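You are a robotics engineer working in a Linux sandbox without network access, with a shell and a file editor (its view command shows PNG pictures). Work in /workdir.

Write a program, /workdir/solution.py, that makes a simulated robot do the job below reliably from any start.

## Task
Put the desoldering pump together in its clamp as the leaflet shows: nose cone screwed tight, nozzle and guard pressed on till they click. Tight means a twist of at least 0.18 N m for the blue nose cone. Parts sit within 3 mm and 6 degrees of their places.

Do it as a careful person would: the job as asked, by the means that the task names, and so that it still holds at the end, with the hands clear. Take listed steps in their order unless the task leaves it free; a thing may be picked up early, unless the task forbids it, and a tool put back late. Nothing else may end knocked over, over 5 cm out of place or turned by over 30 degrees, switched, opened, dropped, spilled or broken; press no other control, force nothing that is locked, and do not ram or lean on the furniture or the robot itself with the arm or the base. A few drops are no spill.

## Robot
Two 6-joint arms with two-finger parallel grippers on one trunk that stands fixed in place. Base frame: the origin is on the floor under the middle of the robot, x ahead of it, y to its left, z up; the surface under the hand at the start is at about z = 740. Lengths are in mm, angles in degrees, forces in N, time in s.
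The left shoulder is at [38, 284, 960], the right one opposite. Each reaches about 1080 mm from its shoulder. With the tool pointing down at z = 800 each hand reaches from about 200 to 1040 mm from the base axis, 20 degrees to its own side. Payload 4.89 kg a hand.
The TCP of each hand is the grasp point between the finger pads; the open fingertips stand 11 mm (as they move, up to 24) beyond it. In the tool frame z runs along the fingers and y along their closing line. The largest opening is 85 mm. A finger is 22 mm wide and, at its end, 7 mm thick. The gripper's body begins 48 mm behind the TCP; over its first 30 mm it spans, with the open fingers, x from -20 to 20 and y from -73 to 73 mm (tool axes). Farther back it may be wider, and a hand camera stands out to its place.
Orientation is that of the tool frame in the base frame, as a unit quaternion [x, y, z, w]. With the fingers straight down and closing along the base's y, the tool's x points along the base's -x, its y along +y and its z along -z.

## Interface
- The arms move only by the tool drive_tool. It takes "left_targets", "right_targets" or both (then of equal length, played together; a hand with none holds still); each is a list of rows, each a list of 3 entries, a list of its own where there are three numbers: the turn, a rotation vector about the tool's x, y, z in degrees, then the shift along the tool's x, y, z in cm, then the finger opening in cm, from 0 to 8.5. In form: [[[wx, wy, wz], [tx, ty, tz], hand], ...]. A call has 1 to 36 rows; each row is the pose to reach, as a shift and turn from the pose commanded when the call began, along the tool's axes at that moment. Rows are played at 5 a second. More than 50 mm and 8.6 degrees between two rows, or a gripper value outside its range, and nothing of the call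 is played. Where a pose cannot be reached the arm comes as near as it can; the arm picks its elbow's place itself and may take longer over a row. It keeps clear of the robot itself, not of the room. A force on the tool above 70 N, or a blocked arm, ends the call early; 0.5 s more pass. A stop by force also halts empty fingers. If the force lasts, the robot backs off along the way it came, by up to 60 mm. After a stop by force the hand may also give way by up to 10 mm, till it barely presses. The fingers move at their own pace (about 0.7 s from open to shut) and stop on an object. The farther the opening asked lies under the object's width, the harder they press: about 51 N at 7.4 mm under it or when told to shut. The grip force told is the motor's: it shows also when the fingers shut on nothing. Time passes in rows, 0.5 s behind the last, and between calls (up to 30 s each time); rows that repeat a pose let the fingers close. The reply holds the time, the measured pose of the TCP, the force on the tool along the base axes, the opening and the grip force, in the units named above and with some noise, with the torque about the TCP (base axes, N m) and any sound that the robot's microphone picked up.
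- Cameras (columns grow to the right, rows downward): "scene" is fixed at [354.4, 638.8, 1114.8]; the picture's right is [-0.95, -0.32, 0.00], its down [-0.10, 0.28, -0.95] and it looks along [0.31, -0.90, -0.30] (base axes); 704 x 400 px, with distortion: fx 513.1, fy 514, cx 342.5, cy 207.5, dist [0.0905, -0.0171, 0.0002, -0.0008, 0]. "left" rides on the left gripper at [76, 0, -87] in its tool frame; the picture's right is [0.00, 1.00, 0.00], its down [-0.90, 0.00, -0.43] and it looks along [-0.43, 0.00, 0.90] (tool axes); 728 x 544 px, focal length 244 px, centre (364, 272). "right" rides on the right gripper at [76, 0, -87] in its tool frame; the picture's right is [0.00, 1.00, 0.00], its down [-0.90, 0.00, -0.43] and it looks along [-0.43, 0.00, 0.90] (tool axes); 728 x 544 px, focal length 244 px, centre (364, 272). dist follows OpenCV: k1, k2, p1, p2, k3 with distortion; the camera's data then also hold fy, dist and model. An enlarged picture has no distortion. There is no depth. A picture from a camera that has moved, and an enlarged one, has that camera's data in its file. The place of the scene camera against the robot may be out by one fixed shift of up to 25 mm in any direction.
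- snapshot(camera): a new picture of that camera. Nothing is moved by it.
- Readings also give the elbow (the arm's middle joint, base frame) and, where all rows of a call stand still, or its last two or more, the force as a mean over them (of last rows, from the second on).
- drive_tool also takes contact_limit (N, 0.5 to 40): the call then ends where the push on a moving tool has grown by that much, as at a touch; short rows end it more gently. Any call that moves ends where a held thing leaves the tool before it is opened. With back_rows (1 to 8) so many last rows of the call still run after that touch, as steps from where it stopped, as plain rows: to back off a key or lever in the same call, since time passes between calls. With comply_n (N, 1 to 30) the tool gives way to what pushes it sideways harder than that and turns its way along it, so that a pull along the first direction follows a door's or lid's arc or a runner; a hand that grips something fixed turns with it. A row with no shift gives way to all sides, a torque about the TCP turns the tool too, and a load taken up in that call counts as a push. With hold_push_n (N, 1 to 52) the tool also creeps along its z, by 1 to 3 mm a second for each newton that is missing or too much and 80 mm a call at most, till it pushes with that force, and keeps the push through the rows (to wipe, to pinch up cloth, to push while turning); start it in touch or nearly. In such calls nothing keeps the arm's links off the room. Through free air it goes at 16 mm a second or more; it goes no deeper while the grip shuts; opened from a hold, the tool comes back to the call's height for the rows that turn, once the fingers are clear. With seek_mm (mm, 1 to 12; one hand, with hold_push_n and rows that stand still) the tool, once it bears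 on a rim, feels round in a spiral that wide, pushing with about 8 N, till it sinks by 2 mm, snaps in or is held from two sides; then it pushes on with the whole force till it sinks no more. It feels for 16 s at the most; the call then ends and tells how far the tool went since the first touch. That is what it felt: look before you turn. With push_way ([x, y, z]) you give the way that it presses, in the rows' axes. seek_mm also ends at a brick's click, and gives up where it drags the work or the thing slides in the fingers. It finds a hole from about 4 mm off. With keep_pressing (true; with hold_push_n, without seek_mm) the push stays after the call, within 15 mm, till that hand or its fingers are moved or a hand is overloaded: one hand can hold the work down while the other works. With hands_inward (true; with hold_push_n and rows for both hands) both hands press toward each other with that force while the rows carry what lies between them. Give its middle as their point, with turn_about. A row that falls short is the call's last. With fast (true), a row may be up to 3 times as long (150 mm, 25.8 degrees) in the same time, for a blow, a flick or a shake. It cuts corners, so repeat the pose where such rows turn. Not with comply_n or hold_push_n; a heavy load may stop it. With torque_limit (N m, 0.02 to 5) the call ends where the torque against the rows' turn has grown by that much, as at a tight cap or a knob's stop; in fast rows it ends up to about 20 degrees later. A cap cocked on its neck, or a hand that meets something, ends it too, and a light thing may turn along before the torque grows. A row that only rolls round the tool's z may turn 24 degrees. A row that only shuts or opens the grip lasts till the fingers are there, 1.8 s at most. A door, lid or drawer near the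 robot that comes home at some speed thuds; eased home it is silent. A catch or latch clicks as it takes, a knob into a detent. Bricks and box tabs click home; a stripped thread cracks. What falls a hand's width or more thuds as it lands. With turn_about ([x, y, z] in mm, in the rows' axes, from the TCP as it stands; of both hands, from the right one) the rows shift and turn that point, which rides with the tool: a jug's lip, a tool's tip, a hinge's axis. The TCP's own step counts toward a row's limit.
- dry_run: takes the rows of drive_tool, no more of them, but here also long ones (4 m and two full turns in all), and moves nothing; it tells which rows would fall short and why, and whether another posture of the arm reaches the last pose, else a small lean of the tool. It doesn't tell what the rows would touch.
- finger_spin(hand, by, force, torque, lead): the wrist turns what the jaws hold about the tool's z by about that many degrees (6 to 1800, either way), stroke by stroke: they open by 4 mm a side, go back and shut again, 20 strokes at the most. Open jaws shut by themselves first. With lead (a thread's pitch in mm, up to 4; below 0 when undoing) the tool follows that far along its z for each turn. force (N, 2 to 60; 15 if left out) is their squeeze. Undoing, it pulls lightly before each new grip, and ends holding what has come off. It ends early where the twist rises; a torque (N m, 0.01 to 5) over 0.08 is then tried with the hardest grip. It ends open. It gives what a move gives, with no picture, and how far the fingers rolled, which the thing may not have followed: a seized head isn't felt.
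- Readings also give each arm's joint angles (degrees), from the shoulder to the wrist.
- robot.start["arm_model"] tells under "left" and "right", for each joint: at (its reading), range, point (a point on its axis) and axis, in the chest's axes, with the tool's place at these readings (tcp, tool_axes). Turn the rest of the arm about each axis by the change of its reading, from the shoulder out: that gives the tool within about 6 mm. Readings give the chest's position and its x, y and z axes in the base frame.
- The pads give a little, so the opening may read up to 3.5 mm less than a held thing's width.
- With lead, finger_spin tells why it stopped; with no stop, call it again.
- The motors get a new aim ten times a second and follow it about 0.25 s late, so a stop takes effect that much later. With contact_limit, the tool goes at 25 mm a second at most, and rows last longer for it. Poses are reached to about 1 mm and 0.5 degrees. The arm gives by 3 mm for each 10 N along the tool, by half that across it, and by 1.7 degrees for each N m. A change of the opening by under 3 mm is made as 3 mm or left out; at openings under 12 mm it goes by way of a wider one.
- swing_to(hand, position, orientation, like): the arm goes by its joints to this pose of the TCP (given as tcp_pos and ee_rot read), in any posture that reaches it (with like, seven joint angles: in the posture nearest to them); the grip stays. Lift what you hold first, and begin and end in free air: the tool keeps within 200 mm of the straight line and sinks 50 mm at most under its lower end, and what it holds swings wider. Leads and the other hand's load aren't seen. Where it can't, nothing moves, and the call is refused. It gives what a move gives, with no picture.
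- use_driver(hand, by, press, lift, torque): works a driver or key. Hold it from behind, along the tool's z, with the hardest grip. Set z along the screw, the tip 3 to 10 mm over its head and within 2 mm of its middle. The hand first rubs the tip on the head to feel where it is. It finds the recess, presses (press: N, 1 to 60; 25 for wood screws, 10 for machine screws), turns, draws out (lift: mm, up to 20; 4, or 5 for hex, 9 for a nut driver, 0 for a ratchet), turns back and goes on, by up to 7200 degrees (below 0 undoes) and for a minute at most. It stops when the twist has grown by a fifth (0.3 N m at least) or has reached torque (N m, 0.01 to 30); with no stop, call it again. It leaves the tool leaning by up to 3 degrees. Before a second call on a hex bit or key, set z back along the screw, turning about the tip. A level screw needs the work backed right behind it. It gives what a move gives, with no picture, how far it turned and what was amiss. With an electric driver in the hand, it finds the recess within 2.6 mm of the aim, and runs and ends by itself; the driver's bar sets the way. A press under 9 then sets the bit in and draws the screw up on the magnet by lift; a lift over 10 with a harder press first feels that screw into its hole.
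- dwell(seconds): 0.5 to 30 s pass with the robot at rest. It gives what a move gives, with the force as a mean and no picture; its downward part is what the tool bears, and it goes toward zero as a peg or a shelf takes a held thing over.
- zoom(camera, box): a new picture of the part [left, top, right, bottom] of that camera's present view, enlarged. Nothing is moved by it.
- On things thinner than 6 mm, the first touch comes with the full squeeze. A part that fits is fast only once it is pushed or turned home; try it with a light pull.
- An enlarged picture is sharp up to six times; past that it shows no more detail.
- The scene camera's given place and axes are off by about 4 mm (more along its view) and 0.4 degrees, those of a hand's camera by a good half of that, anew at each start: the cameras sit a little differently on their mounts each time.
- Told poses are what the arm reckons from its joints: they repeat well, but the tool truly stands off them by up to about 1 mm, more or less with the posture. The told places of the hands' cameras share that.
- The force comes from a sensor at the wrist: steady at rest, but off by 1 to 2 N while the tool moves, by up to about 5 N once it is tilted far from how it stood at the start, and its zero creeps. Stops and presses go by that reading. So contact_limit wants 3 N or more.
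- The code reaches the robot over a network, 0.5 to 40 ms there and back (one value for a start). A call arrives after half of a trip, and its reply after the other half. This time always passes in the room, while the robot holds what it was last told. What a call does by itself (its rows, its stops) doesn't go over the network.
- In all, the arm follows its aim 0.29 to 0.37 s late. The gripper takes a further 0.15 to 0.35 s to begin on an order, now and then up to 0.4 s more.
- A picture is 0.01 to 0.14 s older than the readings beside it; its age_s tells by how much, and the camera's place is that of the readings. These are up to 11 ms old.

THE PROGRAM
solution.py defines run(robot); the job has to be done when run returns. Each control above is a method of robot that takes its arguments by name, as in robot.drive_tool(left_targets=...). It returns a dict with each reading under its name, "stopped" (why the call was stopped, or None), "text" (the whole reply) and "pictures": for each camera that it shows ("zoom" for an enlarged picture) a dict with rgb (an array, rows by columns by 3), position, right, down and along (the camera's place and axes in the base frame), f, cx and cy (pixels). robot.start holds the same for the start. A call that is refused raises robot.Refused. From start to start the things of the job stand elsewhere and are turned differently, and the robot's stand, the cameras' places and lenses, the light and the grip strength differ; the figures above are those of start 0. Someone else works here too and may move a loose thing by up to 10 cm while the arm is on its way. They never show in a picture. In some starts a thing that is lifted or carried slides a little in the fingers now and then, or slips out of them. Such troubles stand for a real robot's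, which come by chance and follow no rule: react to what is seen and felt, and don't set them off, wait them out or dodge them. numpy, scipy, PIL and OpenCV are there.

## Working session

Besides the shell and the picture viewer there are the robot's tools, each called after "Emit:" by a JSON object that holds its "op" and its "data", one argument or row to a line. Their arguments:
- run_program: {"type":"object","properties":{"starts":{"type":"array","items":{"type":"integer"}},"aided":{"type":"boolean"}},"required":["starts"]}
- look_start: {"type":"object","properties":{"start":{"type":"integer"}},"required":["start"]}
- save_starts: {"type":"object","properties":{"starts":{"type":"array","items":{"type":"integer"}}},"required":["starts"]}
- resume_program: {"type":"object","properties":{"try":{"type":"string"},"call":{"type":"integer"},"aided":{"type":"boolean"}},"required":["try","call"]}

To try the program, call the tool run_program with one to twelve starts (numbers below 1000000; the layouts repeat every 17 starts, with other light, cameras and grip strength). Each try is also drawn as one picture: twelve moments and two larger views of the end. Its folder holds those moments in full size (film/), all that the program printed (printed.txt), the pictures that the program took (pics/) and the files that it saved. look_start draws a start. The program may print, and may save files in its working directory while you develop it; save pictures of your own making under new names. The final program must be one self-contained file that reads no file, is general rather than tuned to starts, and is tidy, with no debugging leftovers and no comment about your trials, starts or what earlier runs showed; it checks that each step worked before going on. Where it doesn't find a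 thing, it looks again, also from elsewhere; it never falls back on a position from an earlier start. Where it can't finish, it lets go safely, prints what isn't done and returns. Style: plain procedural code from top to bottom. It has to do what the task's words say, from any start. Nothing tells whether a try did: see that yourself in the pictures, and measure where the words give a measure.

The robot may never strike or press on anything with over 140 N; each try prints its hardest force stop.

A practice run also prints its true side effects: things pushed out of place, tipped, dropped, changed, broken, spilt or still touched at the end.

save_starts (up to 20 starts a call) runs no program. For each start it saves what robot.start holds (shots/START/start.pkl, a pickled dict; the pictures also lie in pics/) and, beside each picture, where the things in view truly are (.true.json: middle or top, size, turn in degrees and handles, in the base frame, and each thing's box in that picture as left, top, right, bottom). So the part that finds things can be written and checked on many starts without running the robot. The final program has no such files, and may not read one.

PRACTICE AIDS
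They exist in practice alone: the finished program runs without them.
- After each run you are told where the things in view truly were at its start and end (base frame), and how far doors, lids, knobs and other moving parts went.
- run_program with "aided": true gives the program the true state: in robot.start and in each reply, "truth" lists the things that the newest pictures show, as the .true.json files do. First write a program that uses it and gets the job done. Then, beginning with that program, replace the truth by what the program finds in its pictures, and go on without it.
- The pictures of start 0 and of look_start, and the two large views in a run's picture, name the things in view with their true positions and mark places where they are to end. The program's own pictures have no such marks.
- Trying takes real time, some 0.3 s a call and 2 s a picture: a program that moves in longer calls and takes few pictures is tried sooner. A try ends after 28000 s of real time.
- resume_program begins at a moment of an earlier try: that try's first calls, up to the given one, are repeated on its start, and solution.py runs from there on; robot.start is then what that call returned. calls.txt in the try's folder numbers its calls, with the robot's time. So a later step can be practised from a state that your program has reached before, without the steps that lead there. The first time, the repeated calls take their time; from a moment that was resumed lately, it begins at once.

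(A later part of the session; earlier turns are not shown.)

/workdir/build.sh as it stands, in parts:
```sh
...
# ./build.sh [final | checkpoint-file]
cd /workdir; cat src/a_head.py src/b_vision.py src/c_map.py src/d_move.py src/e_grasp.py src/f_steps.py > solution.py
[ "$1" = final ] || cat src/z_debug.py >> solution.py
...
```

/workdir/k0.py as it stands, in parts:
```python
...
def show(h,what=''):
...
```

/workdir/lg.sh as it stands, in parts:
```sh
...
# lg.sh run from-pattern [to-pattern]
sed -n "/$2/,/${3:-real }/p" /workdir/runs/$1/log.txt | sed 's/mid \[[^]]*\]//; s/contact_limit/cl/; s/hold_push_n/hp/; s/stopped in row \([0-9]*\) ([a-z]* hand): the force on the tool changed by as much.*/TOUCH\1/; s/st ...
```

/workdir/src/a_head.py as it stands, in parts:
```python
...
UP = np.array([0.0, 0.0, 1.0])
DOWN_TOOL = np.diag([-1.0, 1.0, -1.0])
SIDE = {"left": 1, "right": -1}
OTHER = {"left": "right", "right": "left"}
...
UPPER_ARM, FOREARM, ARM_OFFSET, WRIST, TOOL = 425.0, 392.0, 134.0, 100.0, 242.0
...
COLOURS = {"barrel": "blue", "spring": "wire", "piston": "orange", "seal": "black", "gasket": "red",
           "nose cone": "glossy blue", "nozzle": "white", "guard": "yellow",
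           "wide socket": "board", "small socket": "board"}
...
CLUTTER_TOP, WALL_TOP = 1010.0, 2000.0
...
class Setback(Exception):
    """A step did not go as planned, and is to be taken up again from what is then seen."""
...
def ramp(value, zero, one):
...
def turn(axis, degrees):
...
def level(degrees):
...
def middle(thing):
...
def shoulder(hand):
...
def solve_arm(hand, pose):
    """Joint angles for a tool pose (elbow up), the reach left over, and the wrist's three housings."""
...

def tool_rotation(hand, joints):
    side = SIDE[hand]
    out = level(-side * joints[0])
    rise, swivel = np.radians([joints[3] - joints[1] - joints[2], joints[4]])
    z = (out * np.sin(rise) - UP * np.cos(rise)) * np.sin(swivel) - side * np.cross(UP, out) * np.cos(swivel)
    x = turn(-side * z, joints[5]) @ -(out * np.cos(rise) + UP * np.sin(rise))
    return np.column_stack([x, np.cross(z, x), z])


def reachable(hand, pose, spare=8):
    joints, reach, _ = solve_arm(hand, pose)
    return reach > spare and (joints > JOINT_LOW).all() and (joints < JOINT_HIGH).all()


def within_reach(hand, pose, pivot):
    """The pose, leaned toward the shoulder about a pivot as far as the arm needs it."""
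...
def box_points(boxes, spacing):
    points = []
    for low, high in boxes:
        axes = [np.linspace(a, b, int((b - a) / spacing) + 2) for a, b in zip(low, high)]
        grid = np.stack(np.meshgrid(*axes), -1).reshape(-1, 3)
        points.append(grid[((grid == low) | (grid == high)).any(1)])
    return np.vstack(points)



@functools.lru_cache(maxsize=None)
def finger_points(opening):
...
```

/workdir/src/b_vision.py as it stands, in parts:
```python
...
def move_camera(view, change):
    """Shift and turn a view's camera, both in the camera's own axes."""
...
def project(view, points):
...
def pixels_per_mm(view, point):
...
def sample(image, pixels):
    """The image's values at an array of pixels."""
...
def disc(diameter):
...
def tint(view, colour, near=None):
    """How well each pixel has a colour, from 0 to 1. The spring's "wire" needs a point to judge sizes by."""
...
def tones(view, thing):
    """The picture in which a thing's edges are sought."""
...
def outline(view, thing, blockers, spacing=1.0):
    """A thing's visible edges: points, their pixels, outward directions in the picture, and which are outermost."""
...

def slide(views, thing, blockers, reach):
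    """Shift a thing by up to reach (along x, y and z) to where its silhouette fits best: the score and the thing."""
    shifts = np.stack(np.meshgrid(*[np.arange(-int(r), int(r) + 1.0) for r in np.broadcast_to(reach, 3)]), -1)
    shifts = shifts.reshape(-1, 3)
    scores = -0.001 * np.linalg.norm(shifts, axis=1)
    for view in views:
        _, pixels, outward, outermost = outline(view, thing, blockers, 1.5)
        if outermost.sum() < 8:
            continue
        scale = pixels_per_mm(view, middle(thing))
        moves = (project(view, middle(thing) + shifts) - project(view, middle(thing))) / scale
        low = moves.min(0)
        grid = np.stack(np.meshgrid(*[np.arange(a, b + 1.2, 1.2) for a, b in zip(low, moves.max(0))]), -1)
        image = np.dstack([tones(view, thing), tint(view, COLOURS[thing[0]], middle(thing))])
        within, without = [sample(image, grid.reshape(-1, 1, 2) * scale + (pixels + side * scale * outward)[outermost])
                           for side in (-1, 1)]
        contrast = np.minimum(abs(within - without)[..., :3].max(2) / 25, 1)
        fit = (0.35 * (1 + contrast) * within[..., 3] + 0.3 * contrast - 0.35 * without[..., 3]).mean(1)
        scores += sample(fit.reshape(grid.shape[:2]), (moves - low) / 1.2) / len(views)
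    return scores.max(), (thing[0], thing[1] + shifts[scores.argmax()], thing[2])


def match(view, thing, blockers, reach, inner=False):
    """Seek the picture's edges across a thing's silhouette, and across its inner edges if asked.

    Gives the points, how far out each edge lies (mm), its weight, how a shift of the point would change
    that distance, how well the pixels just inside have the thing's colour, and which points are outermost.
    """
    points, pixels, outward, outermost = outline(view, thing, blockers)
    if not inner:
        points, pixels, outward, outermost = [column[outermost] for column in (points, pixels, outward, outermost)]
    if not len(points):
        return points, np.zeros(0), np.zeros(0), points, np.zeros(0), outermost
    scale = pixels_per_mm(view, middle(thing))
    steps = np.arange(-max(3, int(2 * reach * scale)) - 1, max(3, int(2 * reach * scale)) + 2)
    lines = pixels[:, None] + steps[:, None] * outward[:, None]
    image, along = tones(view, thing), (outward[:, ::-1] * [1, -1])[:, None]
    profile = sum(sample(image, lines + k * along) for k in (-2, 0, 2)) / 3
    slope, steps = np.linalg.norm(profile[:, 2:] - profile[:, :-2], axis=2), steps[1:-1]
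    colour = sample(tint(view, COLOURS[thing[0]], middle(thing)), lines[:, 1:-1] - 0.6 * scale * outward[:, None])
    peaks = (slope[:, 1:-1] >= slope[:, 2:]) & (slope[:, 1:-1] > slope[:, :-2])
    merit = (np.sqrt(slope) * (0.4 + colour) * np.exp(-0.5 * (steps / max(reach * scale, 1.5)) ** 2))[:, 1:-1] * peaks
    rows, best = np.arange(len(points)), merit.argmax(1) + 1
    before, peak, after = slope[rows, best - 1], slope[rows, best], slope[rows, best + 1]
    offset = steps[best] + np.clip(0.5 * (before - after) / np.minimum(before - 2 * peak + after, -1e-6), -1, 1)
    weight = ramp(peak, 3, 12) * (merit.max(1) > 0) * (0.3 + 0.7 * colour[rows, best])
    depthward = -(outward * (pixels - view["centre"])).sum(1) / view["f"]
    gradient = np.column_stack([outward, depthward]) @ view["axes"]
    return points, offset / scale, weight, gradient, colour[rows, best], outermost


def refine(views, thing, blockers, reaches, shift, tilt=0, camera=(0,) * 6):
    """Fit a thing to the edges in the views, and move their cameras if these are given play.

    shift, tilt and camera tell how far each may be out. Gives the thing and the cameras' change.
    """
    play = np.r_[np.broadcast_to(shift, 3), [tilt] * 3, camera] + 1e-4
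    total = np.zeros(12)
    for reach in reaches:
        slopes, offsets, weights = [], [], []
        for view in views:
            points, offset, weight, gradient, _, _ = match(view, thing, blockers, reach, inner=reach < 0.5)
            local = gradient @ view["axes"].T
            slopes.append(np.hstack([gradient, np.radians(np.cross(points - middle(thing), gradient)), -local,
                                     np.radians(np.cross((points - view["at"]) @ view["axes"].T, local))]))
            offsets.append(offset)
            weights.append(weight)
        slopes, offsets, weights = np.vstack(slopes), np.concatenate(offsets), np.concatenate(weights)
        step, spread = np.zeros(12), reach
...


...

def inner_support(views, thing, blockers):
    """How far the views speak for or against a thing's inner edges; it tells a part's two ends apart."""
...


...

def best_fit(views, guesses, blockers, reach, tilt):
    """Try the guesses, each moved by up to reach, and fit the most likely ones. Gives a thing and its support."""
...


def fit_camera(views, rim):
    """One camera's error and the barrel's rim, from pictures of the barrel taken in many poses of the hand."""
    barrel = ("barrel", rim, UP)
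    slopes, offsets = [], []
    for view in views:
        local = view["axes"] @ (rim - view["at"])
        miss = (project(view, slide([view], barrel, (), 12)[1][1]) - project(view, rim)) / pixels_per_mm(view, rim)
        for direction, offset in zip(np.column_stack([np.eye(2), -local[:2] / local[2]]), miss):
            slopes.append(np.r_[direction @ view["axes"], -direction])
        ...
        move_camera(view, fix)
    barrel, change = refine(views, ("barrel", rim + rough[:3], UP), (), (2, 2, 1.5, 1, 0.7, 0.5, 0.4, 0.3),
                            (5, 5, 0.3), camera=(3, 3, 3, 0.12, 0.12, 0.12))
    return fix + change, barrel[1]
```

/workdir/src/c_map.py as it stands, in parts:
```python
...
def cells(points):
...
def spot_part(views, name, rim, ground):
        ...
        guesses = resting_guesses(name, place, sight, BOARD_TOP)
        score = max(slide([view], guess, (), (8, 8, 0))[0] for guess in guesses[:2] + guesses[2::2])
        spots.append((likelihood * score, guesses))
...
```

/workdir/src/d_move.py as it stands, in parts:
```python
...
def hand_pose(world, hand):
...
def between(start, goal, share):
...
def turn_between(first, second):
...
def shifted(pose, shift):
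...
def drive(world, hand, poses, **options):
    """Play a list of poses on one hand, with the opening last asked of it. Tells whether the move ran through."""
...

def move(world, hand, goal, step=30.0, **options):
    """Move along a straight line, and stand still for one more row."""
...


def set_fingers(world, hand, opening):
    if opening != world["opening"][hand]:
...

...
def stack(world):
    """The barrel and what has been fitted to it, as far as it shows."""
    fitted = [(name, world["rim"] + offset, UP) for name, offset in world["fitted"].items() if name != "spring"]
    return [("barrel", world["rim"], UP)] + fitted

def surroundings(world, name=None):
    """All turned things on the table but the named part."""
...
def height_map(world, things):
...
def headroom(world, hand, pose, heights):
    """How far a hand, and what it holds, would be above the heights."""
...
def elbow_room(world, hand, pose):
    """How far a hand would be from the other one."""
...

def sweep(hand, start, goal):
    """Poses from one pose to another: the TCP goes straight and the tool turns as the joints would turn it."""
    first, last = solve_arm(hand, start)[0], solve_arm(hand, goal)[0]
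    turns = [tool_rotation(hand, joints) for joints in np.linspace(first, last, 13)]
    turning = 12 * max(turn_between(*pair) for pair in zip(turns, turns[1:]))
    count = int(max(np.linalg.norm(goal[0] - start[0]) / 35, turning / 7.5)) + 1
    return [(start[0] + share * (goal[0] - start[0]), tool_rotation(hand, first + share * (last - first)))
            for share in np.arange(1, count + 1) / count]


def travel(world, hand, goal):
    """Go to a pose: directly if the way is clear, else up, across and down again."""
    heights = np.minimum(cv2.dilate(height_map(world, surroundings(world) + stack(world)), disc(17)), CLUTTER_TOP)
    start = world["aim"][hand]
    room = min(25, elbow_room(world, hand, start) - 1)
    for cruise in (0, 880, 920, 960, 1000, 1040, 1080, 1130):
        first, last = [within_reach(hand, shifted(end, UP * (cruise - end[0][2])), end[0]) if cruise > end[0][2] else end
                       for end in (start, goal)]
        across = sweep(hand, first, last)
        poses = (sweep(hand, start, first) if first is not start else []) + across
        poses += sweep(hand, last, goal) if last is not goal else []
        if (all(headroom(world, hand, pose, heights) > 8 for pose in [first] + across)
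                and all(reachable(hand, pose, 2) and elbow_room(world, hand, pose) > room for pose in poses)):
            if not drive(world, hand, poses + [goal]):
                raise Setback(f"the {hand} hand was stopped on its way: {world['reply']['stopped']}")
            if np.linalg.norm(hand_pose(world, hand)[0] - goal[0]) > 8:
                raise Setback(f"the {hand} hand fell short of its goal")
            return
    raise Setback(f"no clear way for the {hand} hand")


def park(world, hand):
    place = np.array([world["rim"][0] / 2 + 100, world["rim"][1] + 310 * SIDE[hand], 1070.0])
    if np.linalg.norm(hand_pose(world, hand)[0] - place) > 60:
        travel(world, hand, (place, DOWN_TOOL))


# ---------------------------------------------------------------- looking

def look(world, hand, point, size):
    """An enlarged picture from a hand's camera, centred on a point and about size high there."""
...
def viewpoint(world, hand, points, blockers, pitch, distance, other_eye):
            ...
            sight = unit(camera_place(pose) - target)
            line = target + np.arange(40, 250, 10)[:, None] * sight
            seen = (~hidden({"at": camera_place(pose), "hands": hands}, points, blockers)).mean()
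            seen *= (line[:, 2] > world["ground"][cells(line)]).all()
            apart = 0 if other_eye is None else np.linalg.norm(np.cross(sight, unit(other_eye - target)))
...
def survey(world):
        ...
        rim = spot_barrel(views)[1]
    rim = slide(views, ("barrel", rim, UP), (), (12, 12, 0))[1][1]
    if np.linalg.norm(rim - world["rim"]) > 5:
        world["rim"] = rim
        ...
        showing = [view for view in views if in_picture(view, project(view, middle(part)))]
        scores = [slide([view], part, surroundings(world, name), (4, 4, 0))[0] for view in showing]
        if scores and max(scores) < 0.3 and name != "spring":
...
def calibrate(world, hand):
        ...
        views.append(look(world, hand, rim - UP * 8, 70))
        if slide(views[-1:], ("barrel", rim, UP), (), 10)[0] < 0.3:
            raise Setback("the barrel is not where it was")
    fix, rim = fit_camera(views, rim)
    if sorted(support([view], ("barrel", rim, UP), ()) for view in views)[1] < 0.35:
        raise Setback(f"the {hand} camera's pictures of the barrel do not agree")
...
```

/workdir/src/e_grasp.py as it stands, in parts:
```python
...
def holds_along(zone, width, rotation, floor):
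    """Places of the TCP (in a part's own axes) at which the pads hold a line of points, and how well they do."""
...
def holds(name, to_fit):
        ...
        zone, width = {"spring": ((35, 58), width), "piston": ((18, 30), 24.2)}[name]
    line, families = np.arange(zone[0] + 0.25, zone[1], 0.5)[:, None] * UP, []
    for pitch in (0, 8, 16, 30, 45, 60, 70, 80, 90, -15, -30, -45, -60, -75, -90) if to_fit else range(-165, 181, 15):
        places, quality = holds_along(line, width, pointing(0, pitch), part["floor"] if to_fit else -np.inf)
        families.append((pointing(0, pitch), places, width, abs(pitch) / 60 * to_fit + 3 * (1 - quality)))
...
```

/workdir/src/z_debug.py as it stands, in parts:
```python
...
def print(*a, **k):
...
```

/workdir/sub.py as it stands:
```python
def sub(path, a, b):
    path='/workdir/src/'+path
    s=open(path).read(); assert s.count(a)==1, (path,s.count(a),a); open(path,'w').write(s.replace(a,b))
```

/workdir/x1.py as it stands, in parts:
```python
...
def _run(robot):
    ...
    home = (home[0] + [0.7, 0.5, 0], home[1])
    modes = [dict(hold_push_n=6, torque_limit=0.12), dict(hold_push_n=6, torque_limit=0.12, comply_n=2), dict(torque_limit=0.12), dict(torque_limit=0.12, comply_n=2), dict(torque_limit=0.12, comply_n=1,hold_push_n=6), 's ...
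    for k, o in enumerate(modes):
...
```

```bash
cd /workdir; ls runs | tail -3; sed 's/contact_limit/cl/; s/hold_push_n/hp/; s/  */ /g' runs/021_start68/log.txt | cut -c1-700
```

```text
020_start76
020_start81
021_start68
 401.1 MODE {'hp': 6, 'torque_limit': 0.12}
 404.7 drive r 3 [633.5, -41.3, 914.5] off [-0.4 -0.8 0.3] F [-0.3, -3.3, 0.6] Tz 0.02 op 36.9 21.1 {} 
 407.1 drive r 9 [633.9, -41.6, 913.6] off [ 0.1 -0.9 -0.7] F [-0.9, -4.7, 4.4] Tz 0.05 op 36.9 20.4 {'hp': 6, 'torque_limit': 0.12} 
 407.1 turned 143.97861759831787 0.2562492332974116
 409.1 drive r 3 [633.8, -41.7, 913.6] off [ 0. -0.7 -0.5] F [0.3, -0.1, 0.5] Tz 0.02 op 48.7 0.1 {} 
 411.4 back [633.6, -40.7, 911.8]
 411.4 MODE {'hp': 6, 'torque_limit': 0.12, 'comply_n': 2}
 415.6 drive r 3 [633.4, -40.8, 912.8] off [-0.4 -0.2 -0.4] F [-3.3, -1.2, 0.6] Tz 0.0 op 36.3 16.8 {} 
 418.4 drive r 9 [634.5, -42.1, 911.9] off [ 0.8 -1.4 -1.1] F [-2.0, -4.4, 6.4] Tz 0.03 op 36.3 17.4 {'hp': 6, 'torque_limit': 0.12, 'comply_n': 2} 
 418.4 turned 144.34055874578868 0.5125056041145445
 420.5 drive r 3 [634.4, -42.2, 911.9] off [-0.1 -0.1 0. ] F [0.2, 0.3, 0.1] Tz 0.01 op 48.7 0.0 {} 
 422.7 back [634.3, -41.5, 909.5]
 422.7 MODE {'torque_limit': 0.12}
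 426.4 drive r 3 [633.3, -40.7, 912.4] off [-0.3 -0.1 -0. ] F [0.6, 0.0, 0.3] Tz 0.0 op 36.9 21.0 {} 
 429.6 drive r 9 [633.9, -41.6, 911.9] off [ 0.4 -0.9 -0.5] F [0.3, -3.6, 0.6] Tz 0.04 op 36.9 21.1 {'torque_limit': 0.12} 
 429.6 turned 144.1962755543933 0.32393135622174574
 431.2 drive r 3 [634.0, -40.7, 911.5] off [ 0.4 0.2 -0.8] F [0.1, -0.1, 0.7] Tz 0.0 op 49.3 0.1 {} 
 433.4 back [633.9, -40.3, 912.5]
 433.4 MODE {'torque_limit': 0.12, 'comply_n': 2}
 437.3 drive r 3 [632.8, -40.9, 911.7] off [-1. -0.3 0.1] F [-3.1, -1.4, 1.2] Tz 0.02 op 36.3 16.3 {} 
 439.7 drive r 9 [633.2, -41.8, 910.9] off [-0.3 -1.1 -0.7] F [0.6, -2.7, 0.8] Tz 0.04 op 36.3 16.3 {'torque_limit': 0.12, 'comply_n': 2} 
 439.7 turned 144.34100448636303 0.256254102726879
 441.3 drive r 3 [633.2, -41.1, 912.1] off [-0.2 -0.1 0.7] F [0.2, -0.3, 0.4] Tz 0.0 op 48.7 0.0 {} 
 443.5 back [633.2, -41.2, 911.6]
 443.5 MODE {'torque_limit': 0.12, 'comply_n': 1, 'hp': 6}
 447.2 drive r 3 [631.9, -41.0, 910.9] off [-1.9 -0.3 -0.1] F [-3.9, -2.6, 0.7] Tz 0.0 op 36.9 16.9 {} 
 450.0 drive r 9 [632.8, -42.2, 909.8] off [ 0.9 -1.2 -1.1] F [0.5, -0.1, 6.1] Tz 0.04 op 36.9 16.8 {'torque_limit': 0.12, 'comply_n': 1, 'hp': 6} 
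 450.0 turned 144.08868471210184 0.41306050952935075
 452.0 drive r 3 [632.8, -42.2, 909.9] off [0. 0. 0.1] F [-0.7, 0.6, 0.5] Tz 0.03 op 49.3 0.1 {} 
 454.2 back [632.6, -42.0, 907.1]
 454.2 MODE spin
 456.3 t: 485.7
left_tcp_pos: [416.1, 268.9, 1070.0]
left_ee_rot: [-0.002, 1.0, -0.001, 0.0]
left_ft_force: [-0.8, 0.4, 0.5]
left_mean force: [-0.84, 0.2, 0.48]
left_torque: [-0.06, -0.11, -0.02]
left_opening: 84.9
left_gripper_force: 0.1
left_joint angles: [2.7, -17.2, 0.0, 115.1, 98.0, 89.9, 2.9]
left_elbow: [-66.0, 419.0, 1366.0]
right_tcp_pos: [632.4, -42.1, 908.2]
right_ee_rot: [0.115, 0.993, -0.003, 0.001]
right_ft_force: [-0.2, 0.0, 0.4]
right_mean force: [0.05, 0.03, 0.6]
right_torque: [-0.02, -0.05, 0.02]
right_opening: 54.9
right_gripper_force: 0.1
right_joint angles: [22.3, 31.4, 0.0, 84.7, 115.9, 90.4, 35.5]
right_elbow: [261.9, -328.8, 1322.9]
chest position: [0.2, -0.1, 959.9]
chest axes: [[1.0, 0.0, 0.0], [0.0, 1.0, 0.0], [0.0, 0.0, 1.0]]
fingers rolled: 340.0
strokes: 4
stopped: the twist at the wrist rose to the torque asked for
 485.7 real 154 s, cpu 1 s, 0 pictures
```

```bash
cd /workdir && python3 - <<'E'
from sub import sub
import re
s=open('src/b_vision.py').read()
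a=s.index('def slide(views'); b=s.index('def match(view')
s=s[:a]+'''def members(group, blockers):
    """Each thing of a group, with all that may hide it."""
    return [(thing, [*blockers, *group[:i], *group[i + 1:]]) for i, thing in enumerate(group)]


def slide(views, group, blockers, reach, axes=BASE_AXES):
    """Shift a group of things by up to reach (along the axes) to where its silhouettes fit best.

    Gives the score and the shifted group.
    """
    shifts = np.stack(np.meshgrid(*[np.arange(-int(r), int(r) + 1.0) for r in np.broadcast_to(reach, 3)]), -1)
    shifts = shifts.reshape(-1, 3) @ axes.T
    scores = -0.001 * np.linalg.norm(shifts, axis=1)
    for view in views:
        total, count = 0.0, 0
        for thing, hiding in members(group, blockers):
            _, pixels, outward, outermost = outline(view, thing, hiding, 1.5)
            if not outermost.any():
                continue
            scale = pixels_per_mm(view, middle(thing))
            moves = (project(view, middle(thing) + shifts) - project(view, middle(thing))) / scale
            low = moves.min(0)
            grid = np.stack(np.meshgrid(*[np.arange(a, b + 1.2, 1.2) for a, b in zip(low, moves.max(0))]), -1)
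            image = np.dstack([tones(view, thing), tint(view, COLOURS[thing[0]], middle(thing))])
            within, without = [sample(image, (grid.reshape(-1, 1, 2) + side * outward[outermost]) * scale + pixels[outermost])
                               for side in (-1, 1)]
            contrast = np.minimum(abs(within - without)[..., :3].max(2) / 25, 1)
            fit = (0.35 * (1 + contrast) * within[..., 3] + 0.3 * contrast - 0.35 * without[..., 3]).sum(1)
            total, count = total + sample(fit.reshape(grid.shape[:2]), (moves - low) / 1.2), count + outermost.sum()
        scores += total / max(count, 12) / len(views)
    return scores.max(), [(name, at + shifts[scores.argmax()], axis) for name, at, axis in group]


'''+s[b:]
a=s.index('def refine(views'); b=s.index('def inner_support')
s=s[:a]+'''def refine(views, group, blockers, reaches, shift, tilt=0, axes=BASE_AXES, camera=(0,) * 6):
    """Fit a group of things to the edges in the views, and move their cameras if these are given play.

    shift and tilt (along and about the axes) and camera tell how far each may be out.
    Gives the group and the cameras' change.
    """
    play = np.r_[np.broadcast_to(shift, 3), np.broadcast_to(tilt, 3), camera] + 1e-4
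    total = np.zeros(12)
    for reach in reaches:
        slopes, offsets, weights, pivot = [], [], [], middle(group[0])
        for view, (thing, hiding) in itertools.product(views, members(group, blockers)):
            points, offset, weight, gradient, _, _ = match(view, thing, hiding, reach, inner=reach < 0.5)
            local = gradient @ view["axes"].T
            slopes.append(np.hstack([gradient @ axes, np.radians(np.cross(points - pivot, gradient)) @ axes, -local,
                                     np.radians(np.cross((points - view["at"]) @ view["axes"].T, local))]))
            offsets.append(offset)
            weights.append(weight)
        slopes, offsets, weights = np.vstack(slopes), np.concatenate(offsets), np.concatenate(weights)
        step, spread = np.zeros(12), reach
        for _ in range(5):
            weighted = slopes.T * weights / (1 + ((slopes @ step - offsets) / spread) ** 2)
            step = np.linalg.solve(weighted @ slopes + np.diag(play ** -2), weighted @ offsets - total / play ** 2)
            spread = reach / 2.5
        total += step
        swing = Rotation.from_rotvec(axes @ step[3:6], degrees=True).as_matrix()
        group = [(name, pivot + axes @ step[:3] + swing @ (at - pivot), swing @ axis) for name, at, axis in group]
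        for view in views:
            move_camera(view, step[6:])
    return group, total[6:]


def support(views, group, blockers):
    """The share of a group's silhouettes that the views bear out by an edge and by colour."""
    votes = [np.zeros(10)]
    for view, (thing, hiding) in itertools.product(views, members(group, blockers)):
        tolerance = 1.0 if thing[0] == "spring" else 0.45
        _, offset, weight, _, colour, _ = match(view, thing, hiding, 1.5 * tolerance)
        votes.append((abs(offset) < tolerance) * ramp(weight, 0, 0.15) * (0.4 + 0.6 * colour))
    return np.concatenate(votes).mean()


'''+s[b:]
a=s.index('def best_fit(views'); b=s.index('def fit_camera')
s=s[:a]+'''def best_fit(views, guesses, blockers, reach, tilt, axes=BASE_AXES):
    """Try the guesses, each moved by up to reach, and fit the most likely ones. Gives a thing and its support."""
    tries = sorted((slide(views, [guess], blockers, reach, axes) for guess in guesses), key=lambda entry: -entry[0])
    reaches = (2, 1.5, 1.5, 1, 1, 0.8) if guesses[0][0] == "spring" else (2, 1.5, 1, 0.7, 0.5, 0.4, 0.3)
    fits = [refine(views, group, blockers, reaches, np.clip(reach, 0.2, 5), tilt, axes)[0] for _, group in tries[:5]]
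    best = max(fits, key=lambda group: support(views, group, blockers) + inner_support(views, group[0], blockers))
    return best[0], support(views, best, blockers)


'''+s[b:]
open('src/b_vision.py','w').write(s)
sub('b_vision.py','''    barrel = ("barrel", rim, UP)
    slopes, offsets = [], []''','''    slopes, offsets = [], []''')
sub('b_vision.py','''        miss = (project(view, slide([view], barrel, (), 12)[1][1]) - project(view, rim)) / pixels_per_mm(view, rim)
''','''        seen = slide([view], [("barrel", rim, UP)], (), 12)[1][0][1]
        miss = (project(view, seen) - project(view, rim)) / pixels_per_mm(view, rim)
''')
sub('b_vision.py','''    barrel, change = refine(views, ("barrel", rim + rough[:3], UP), (), (2, 2, 1.5, 1, 0.7, 0.5, 0.4, 0.3),
                            (5, 5, 0.3), camera=(3, 3, 3, 0.12, 0.12, 0.12))''','''    (barrel,), change = refine(views, [("barrel", rim + rough[:3], UP)], (), (2, 2, 1.5, 1, 0.7, 0.5, 0.4, 0.3),
                               (5, 5, 0.3), camera=(3, 3, 3, 0.12, 0.12, 0.12))''')
sub('a_head.py','''DOWN_TOOL = np.diag''','''BASE_AXES = np.eye(3)
DOWN_TOOL = np.diag''')
sub('c_map.py','slide([view], guess, (), (8, 8, 0))','slide([view], [guess], (), (8, 8, 0))')

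# forward kinematics
s=open('src/a_head.py').read()
a=s.index('def tool_rotation'); b=s.index('def reachable')
s=s[:a]+'''def arm_pose(hand, joints):
    """The tool's pose at these joint angles."""
    side = SIDE[hand]
    out = level(-side * joints[0])
    inward = -side * np.cross(UP, out)
    lift, reach, rise, swivel = np.radians([joints[1], joints[1] + joints[2], joints[3] - joints[1] - joints[2], joints[4]])
    offset = out * np.cos(rise) + UP * np.sin(rise)
    z = (out * np.sin(rise) - UP * np.cos(rise)) * np.sin(swivel) + inward * np.cos(swivel)
    x = turn(-side * z, joints[5]) @ -offset
    links = sum(length * (out * np.sin(slant) + UP * np.cos(slant)) for length, slant in ((UPPER_ARM, lift), (FOREARM, reach)))
    return shoulder(hand) + links + ARM_OFFSET * inward + WRIST * offset + TOOL * z, np.column_stack([x, np.cross(z, x), z])


'''+s[b:]
s=s.replace("    return np.vstack(points)\n\n\n\n","    return np.vstack(points)\n\n\n")
open('src/a_head.py','w').write(s)

s=open('src/d_move.py').read()
a=s.index('def move(world'); b=s.index('def set_fingers')
s=s[:a]+'''def line(start, goal, step):
    """Poses along a straight line, the start left out."""
    count = int(max(np.linalg.norm(goal[0] - start[0]) / step, turn_between(start[1], goal[1]) / 7)) + 1
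    return [between(start, goal, share) for share in np.arange(1, count + 1) / count]


def move(world, hand, goal, step=30.0, **options):
    """Move along a straight line, and stand still for one more row."""
    return drive(world, hand, line(world["aim"][hand], goal, step) + [goal], **options)


'''+s[b:]
a=s.index('def sweep(hand'); b=s.index('def park(')
s=s[:a]+'''def sweep(hand, start, goal):
    """Poses from one pose to another, the start left out, as the joints would take the hand there."""
    first, last = solve_arm(hand, start)[0], solve_arm(hand, goal)[0]
    poses = [arm_pose(hand, joints) for joints in np.linspace(first, last, 13)]
    count = int(12 * max(max(np.linalg.norm(a[0] - b[0]) / 35, turn_between(a[1], b[1]) / 7.5)
                         for a, b in zip(poses, poses[1:]))) + 1
    return [arm_pose(hand, joints) for joints in np.linspace(first, last, count + 1)[1:]]


def find_way(world, hand, goal):
    """Poses that lead to a goal: directly if the way is clear, else up, across and down again. None if there are none."""
    heights = np.minimum(cv2.dilate(height_map(world, surroundings(world) + stack(world)), disc(17)), CLUTTER_TOP)
    start = world["aim"][hand]
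    room = min(25, elbow_room(world, hand, start) - 1)
    for cruise in (0, 880, 920, 960, 1000, 1040, 1080, 1130):
        first, last = [within_reach(hand, shifted(end, UP * (cruise - end[0][2])), end[0]) if cruise > end[0][2] else end
                       for end in (start, goal)]
        across = sweep(hand, first, last)
        poses = line(start, first, 35) * (first is not start) + across + line(last, goal, 35) * (last is not goal)
        if (all(headroom(world, hand, pose, heights) > 8 for pose in [first] + across)
                and all(reachable(hand, pose, 0) and elbow_room(world, hand, pose) > room for pose in poses)):
            return poses + [goal]
    return None


def travel(world, hand, goal):
    """Take a hand to a pose, and the other hand out of its way if need be."""
    way = find_way(world, hand, goal)
    if way is None and not parked(world, OTHER[hand]) and not world["held"][OTHER[hand]] \\
            and find_way(world, OTHER[hand], parking(world, OTHER[hand])):
        park(world, OTHER[hand])
        way = find_way(world, hand, goal)
    if way is None:
        raise Setback(f"no clear way for the {hand} hand")
    if not drive(world, hand, way):
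        raise Setback(f"the {hand} hand was stopped on its way: {world['reply']['stopped']}")
    if np.linalg.norm(hand_pose(world, hand)[0] - goal[0]) > 15:
        raise Setback(f"the {hand} hand fell short of its goal")


def parking(world, hand):
    return np.array([world["rim"][0] / 2 + 100, world["rim"][1] + 310 * SIDE[hand], 1070.0]), DOWN_TOOL


def parked(world, hand):
    return np.linalg.norm(hand_pose(world, hand)[0] - parking(world, hand)[0]) < 60


def park(world, hand):
    if not parked(world, hand):
        travel(world, hand, parking(world, hand))


'''+s[s.index('# ---------------------------------------------------------------- looking'):]
open('src/d_move.py','w').write(s)
sub('d_move.py','''    """The barrel and what has been fitted to it, as far as it shows."""
    fitted = [(name, world["rim"] + offset, UP) for name, offset in world["fitted"].items() if name != "spring"]
    return [("barrel", world["rim"], UP)] + fitted''','''    """The barrel and the parts that have been put on it, as far as they show."""
    return [("barrel", world["rim"], UP)] + [(name, world["rim"] + offset, axis)
                                             for name, offset, axis in world["mounted"].values() if name != "spring"]''')
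sub('d_move.py','''    rim = slide(views, ("barrel", rim, UP), (), (12, 12, 0))[1][1]
''','''    things = [(name, at + rim - world["rim"], axis) for name, at, axis in stack(world)]
    rim = slide(views, things, (), (12, 12, 0))[1][0][1]
''')
sub('d_move.py','slide([view], part, surroundings(world, name), (4, 4, 0))','slide([view], [part], surroundings(world, name), (4, 4, 0))')
sub('d_move.py','slide(views[-1:], ("barrel", rim, UP), (), 10)','slide(views[-1:], stack(world), (), 10)')
sub('d_move.py','support([view], ("barrel", rim, UP), ())','support([view], [("barrel", rim, UP)], ())')
sub('d_move.py','''            line = target + np.arange(40, 250, 10)[:, None] * sight''','''            path = target + np.arange(40, 250, 10)[:, None] * sight''')
sub('d_move.py','''(line[:, 2] > world["ground"][cells(line)]).all()''','''(path[:, 2] > world["ground"][cells(path)]).all()''')
s=open('src/e_grasp.py').read()
s=s.replace('''    line, families = np.arange(zone[0]''','''    spine, families = np.arange(zone[0]''').replace('holds_along(line, width','holds_along(spine, width')
open('src/e_grasp.py','w').write(s)
E
python3 - <<'E'
import numpy as np
exec(open('/workdir/src/a_head.py').read())
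rng=np.random.default_rng(0); e=0
for h in SIDE:
  for i in range(200):
    j=rng.uniform([-60,-20,20,0,30,-160],[60,60,120,200,150,160]); p=arm_pose(h,j); j2=solve_arm(h,p)[0]; q=arm_pose(h,j2)
    if np.hypot(*(p[0]-TOOL*p[1][:,2]-shoulder(h))[:2])>200: e=max(e,np.linalg.norm(p[0]-q[0]))
print(e)
E
```

```text
144.49822683479243
```

```bash
cd /workdir && python3 - <<'E'
import numpy as np
exec(open('/workdir/src/a_head.py').read())
np.set_printoptions(precision=1,suppress=True)
rng=np.random.default_rng(0); bad=0;n=0
for h in SIDE:
  for i in range(300):
    j=rng.uniform([-60,-20,20,0,30,-160],[60,60,120,200,150,160]); p=arm_pose(h,j); j2=solve_arm(h,p)[0]; q=arm_pose(h,j2)
    e=np.linalg.norm(p[0]-q[0]); n+=1
    if e>0.01 or abs((j-j2+180)%360-180).max()>0.01:
        bad+=1
        if bad<6: print(h,j,j2,e,p[0])
print(bad,n)
print(arm_pose('left',[9.2,18.9,83.2,102.2,90,9.2])[0], arm_pose('right',[-1.8,-1.1,100.9,99.8,90,-1.8])[0])
E
grep -n "def slide" -A3 src/b_vision.py; grep -n "def find_way" src/d_move.py
```

```text
left [-48.6 -19.6  52.3 198.1  61.8 105.8] [-25.2 -17.   55.4 193.7  69.7  81.6] 1.0661808700642968e-10 [ 263.5  275.1 1921.8]
left [   7.9  -17.8   44.   194.9   39.7 -114.7] [  52.7  -17.4   57.6  175.    62.7 -165.7] 1.1239807648539966e-10 [  -9.   106.4 1887.6]
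left [ -31.4  -19.6   23.3  198.    59.4 -146.9] [ 84.7   4.3  38.4 189.3  91.8  93.6] 1.001757249103867e-10 [ -33.4   61.6 1928.5]
left [  43.3  -19.    39.4  195.    99.  -117.8] [ 117.7   12.1    4.4 -156.1   97.5  166.9] 1.009018822901352e-10 [ -63.5  404.6 1976.5]
right [ -8.  -17.5  41.8 143.   43.3 157.4] [  4.9 -16.3  42.7 140.2  54.8 149.8] 1.2252294013058403e-10 [ 232.1 -130.8 1890.1]
9 600
[ 652.   188.4 1038.1] [ 542.1 -301.1 1076.2]
164:def slide(views, group, blockers, reach, axes=BASE_AXES):
165-    """Shift a group of things by up to reach (along the axes) to where its silhouettes fit best.
166-
167-    Gives the score and the shifted group.
115:def find_way(world, hand, goal):
```

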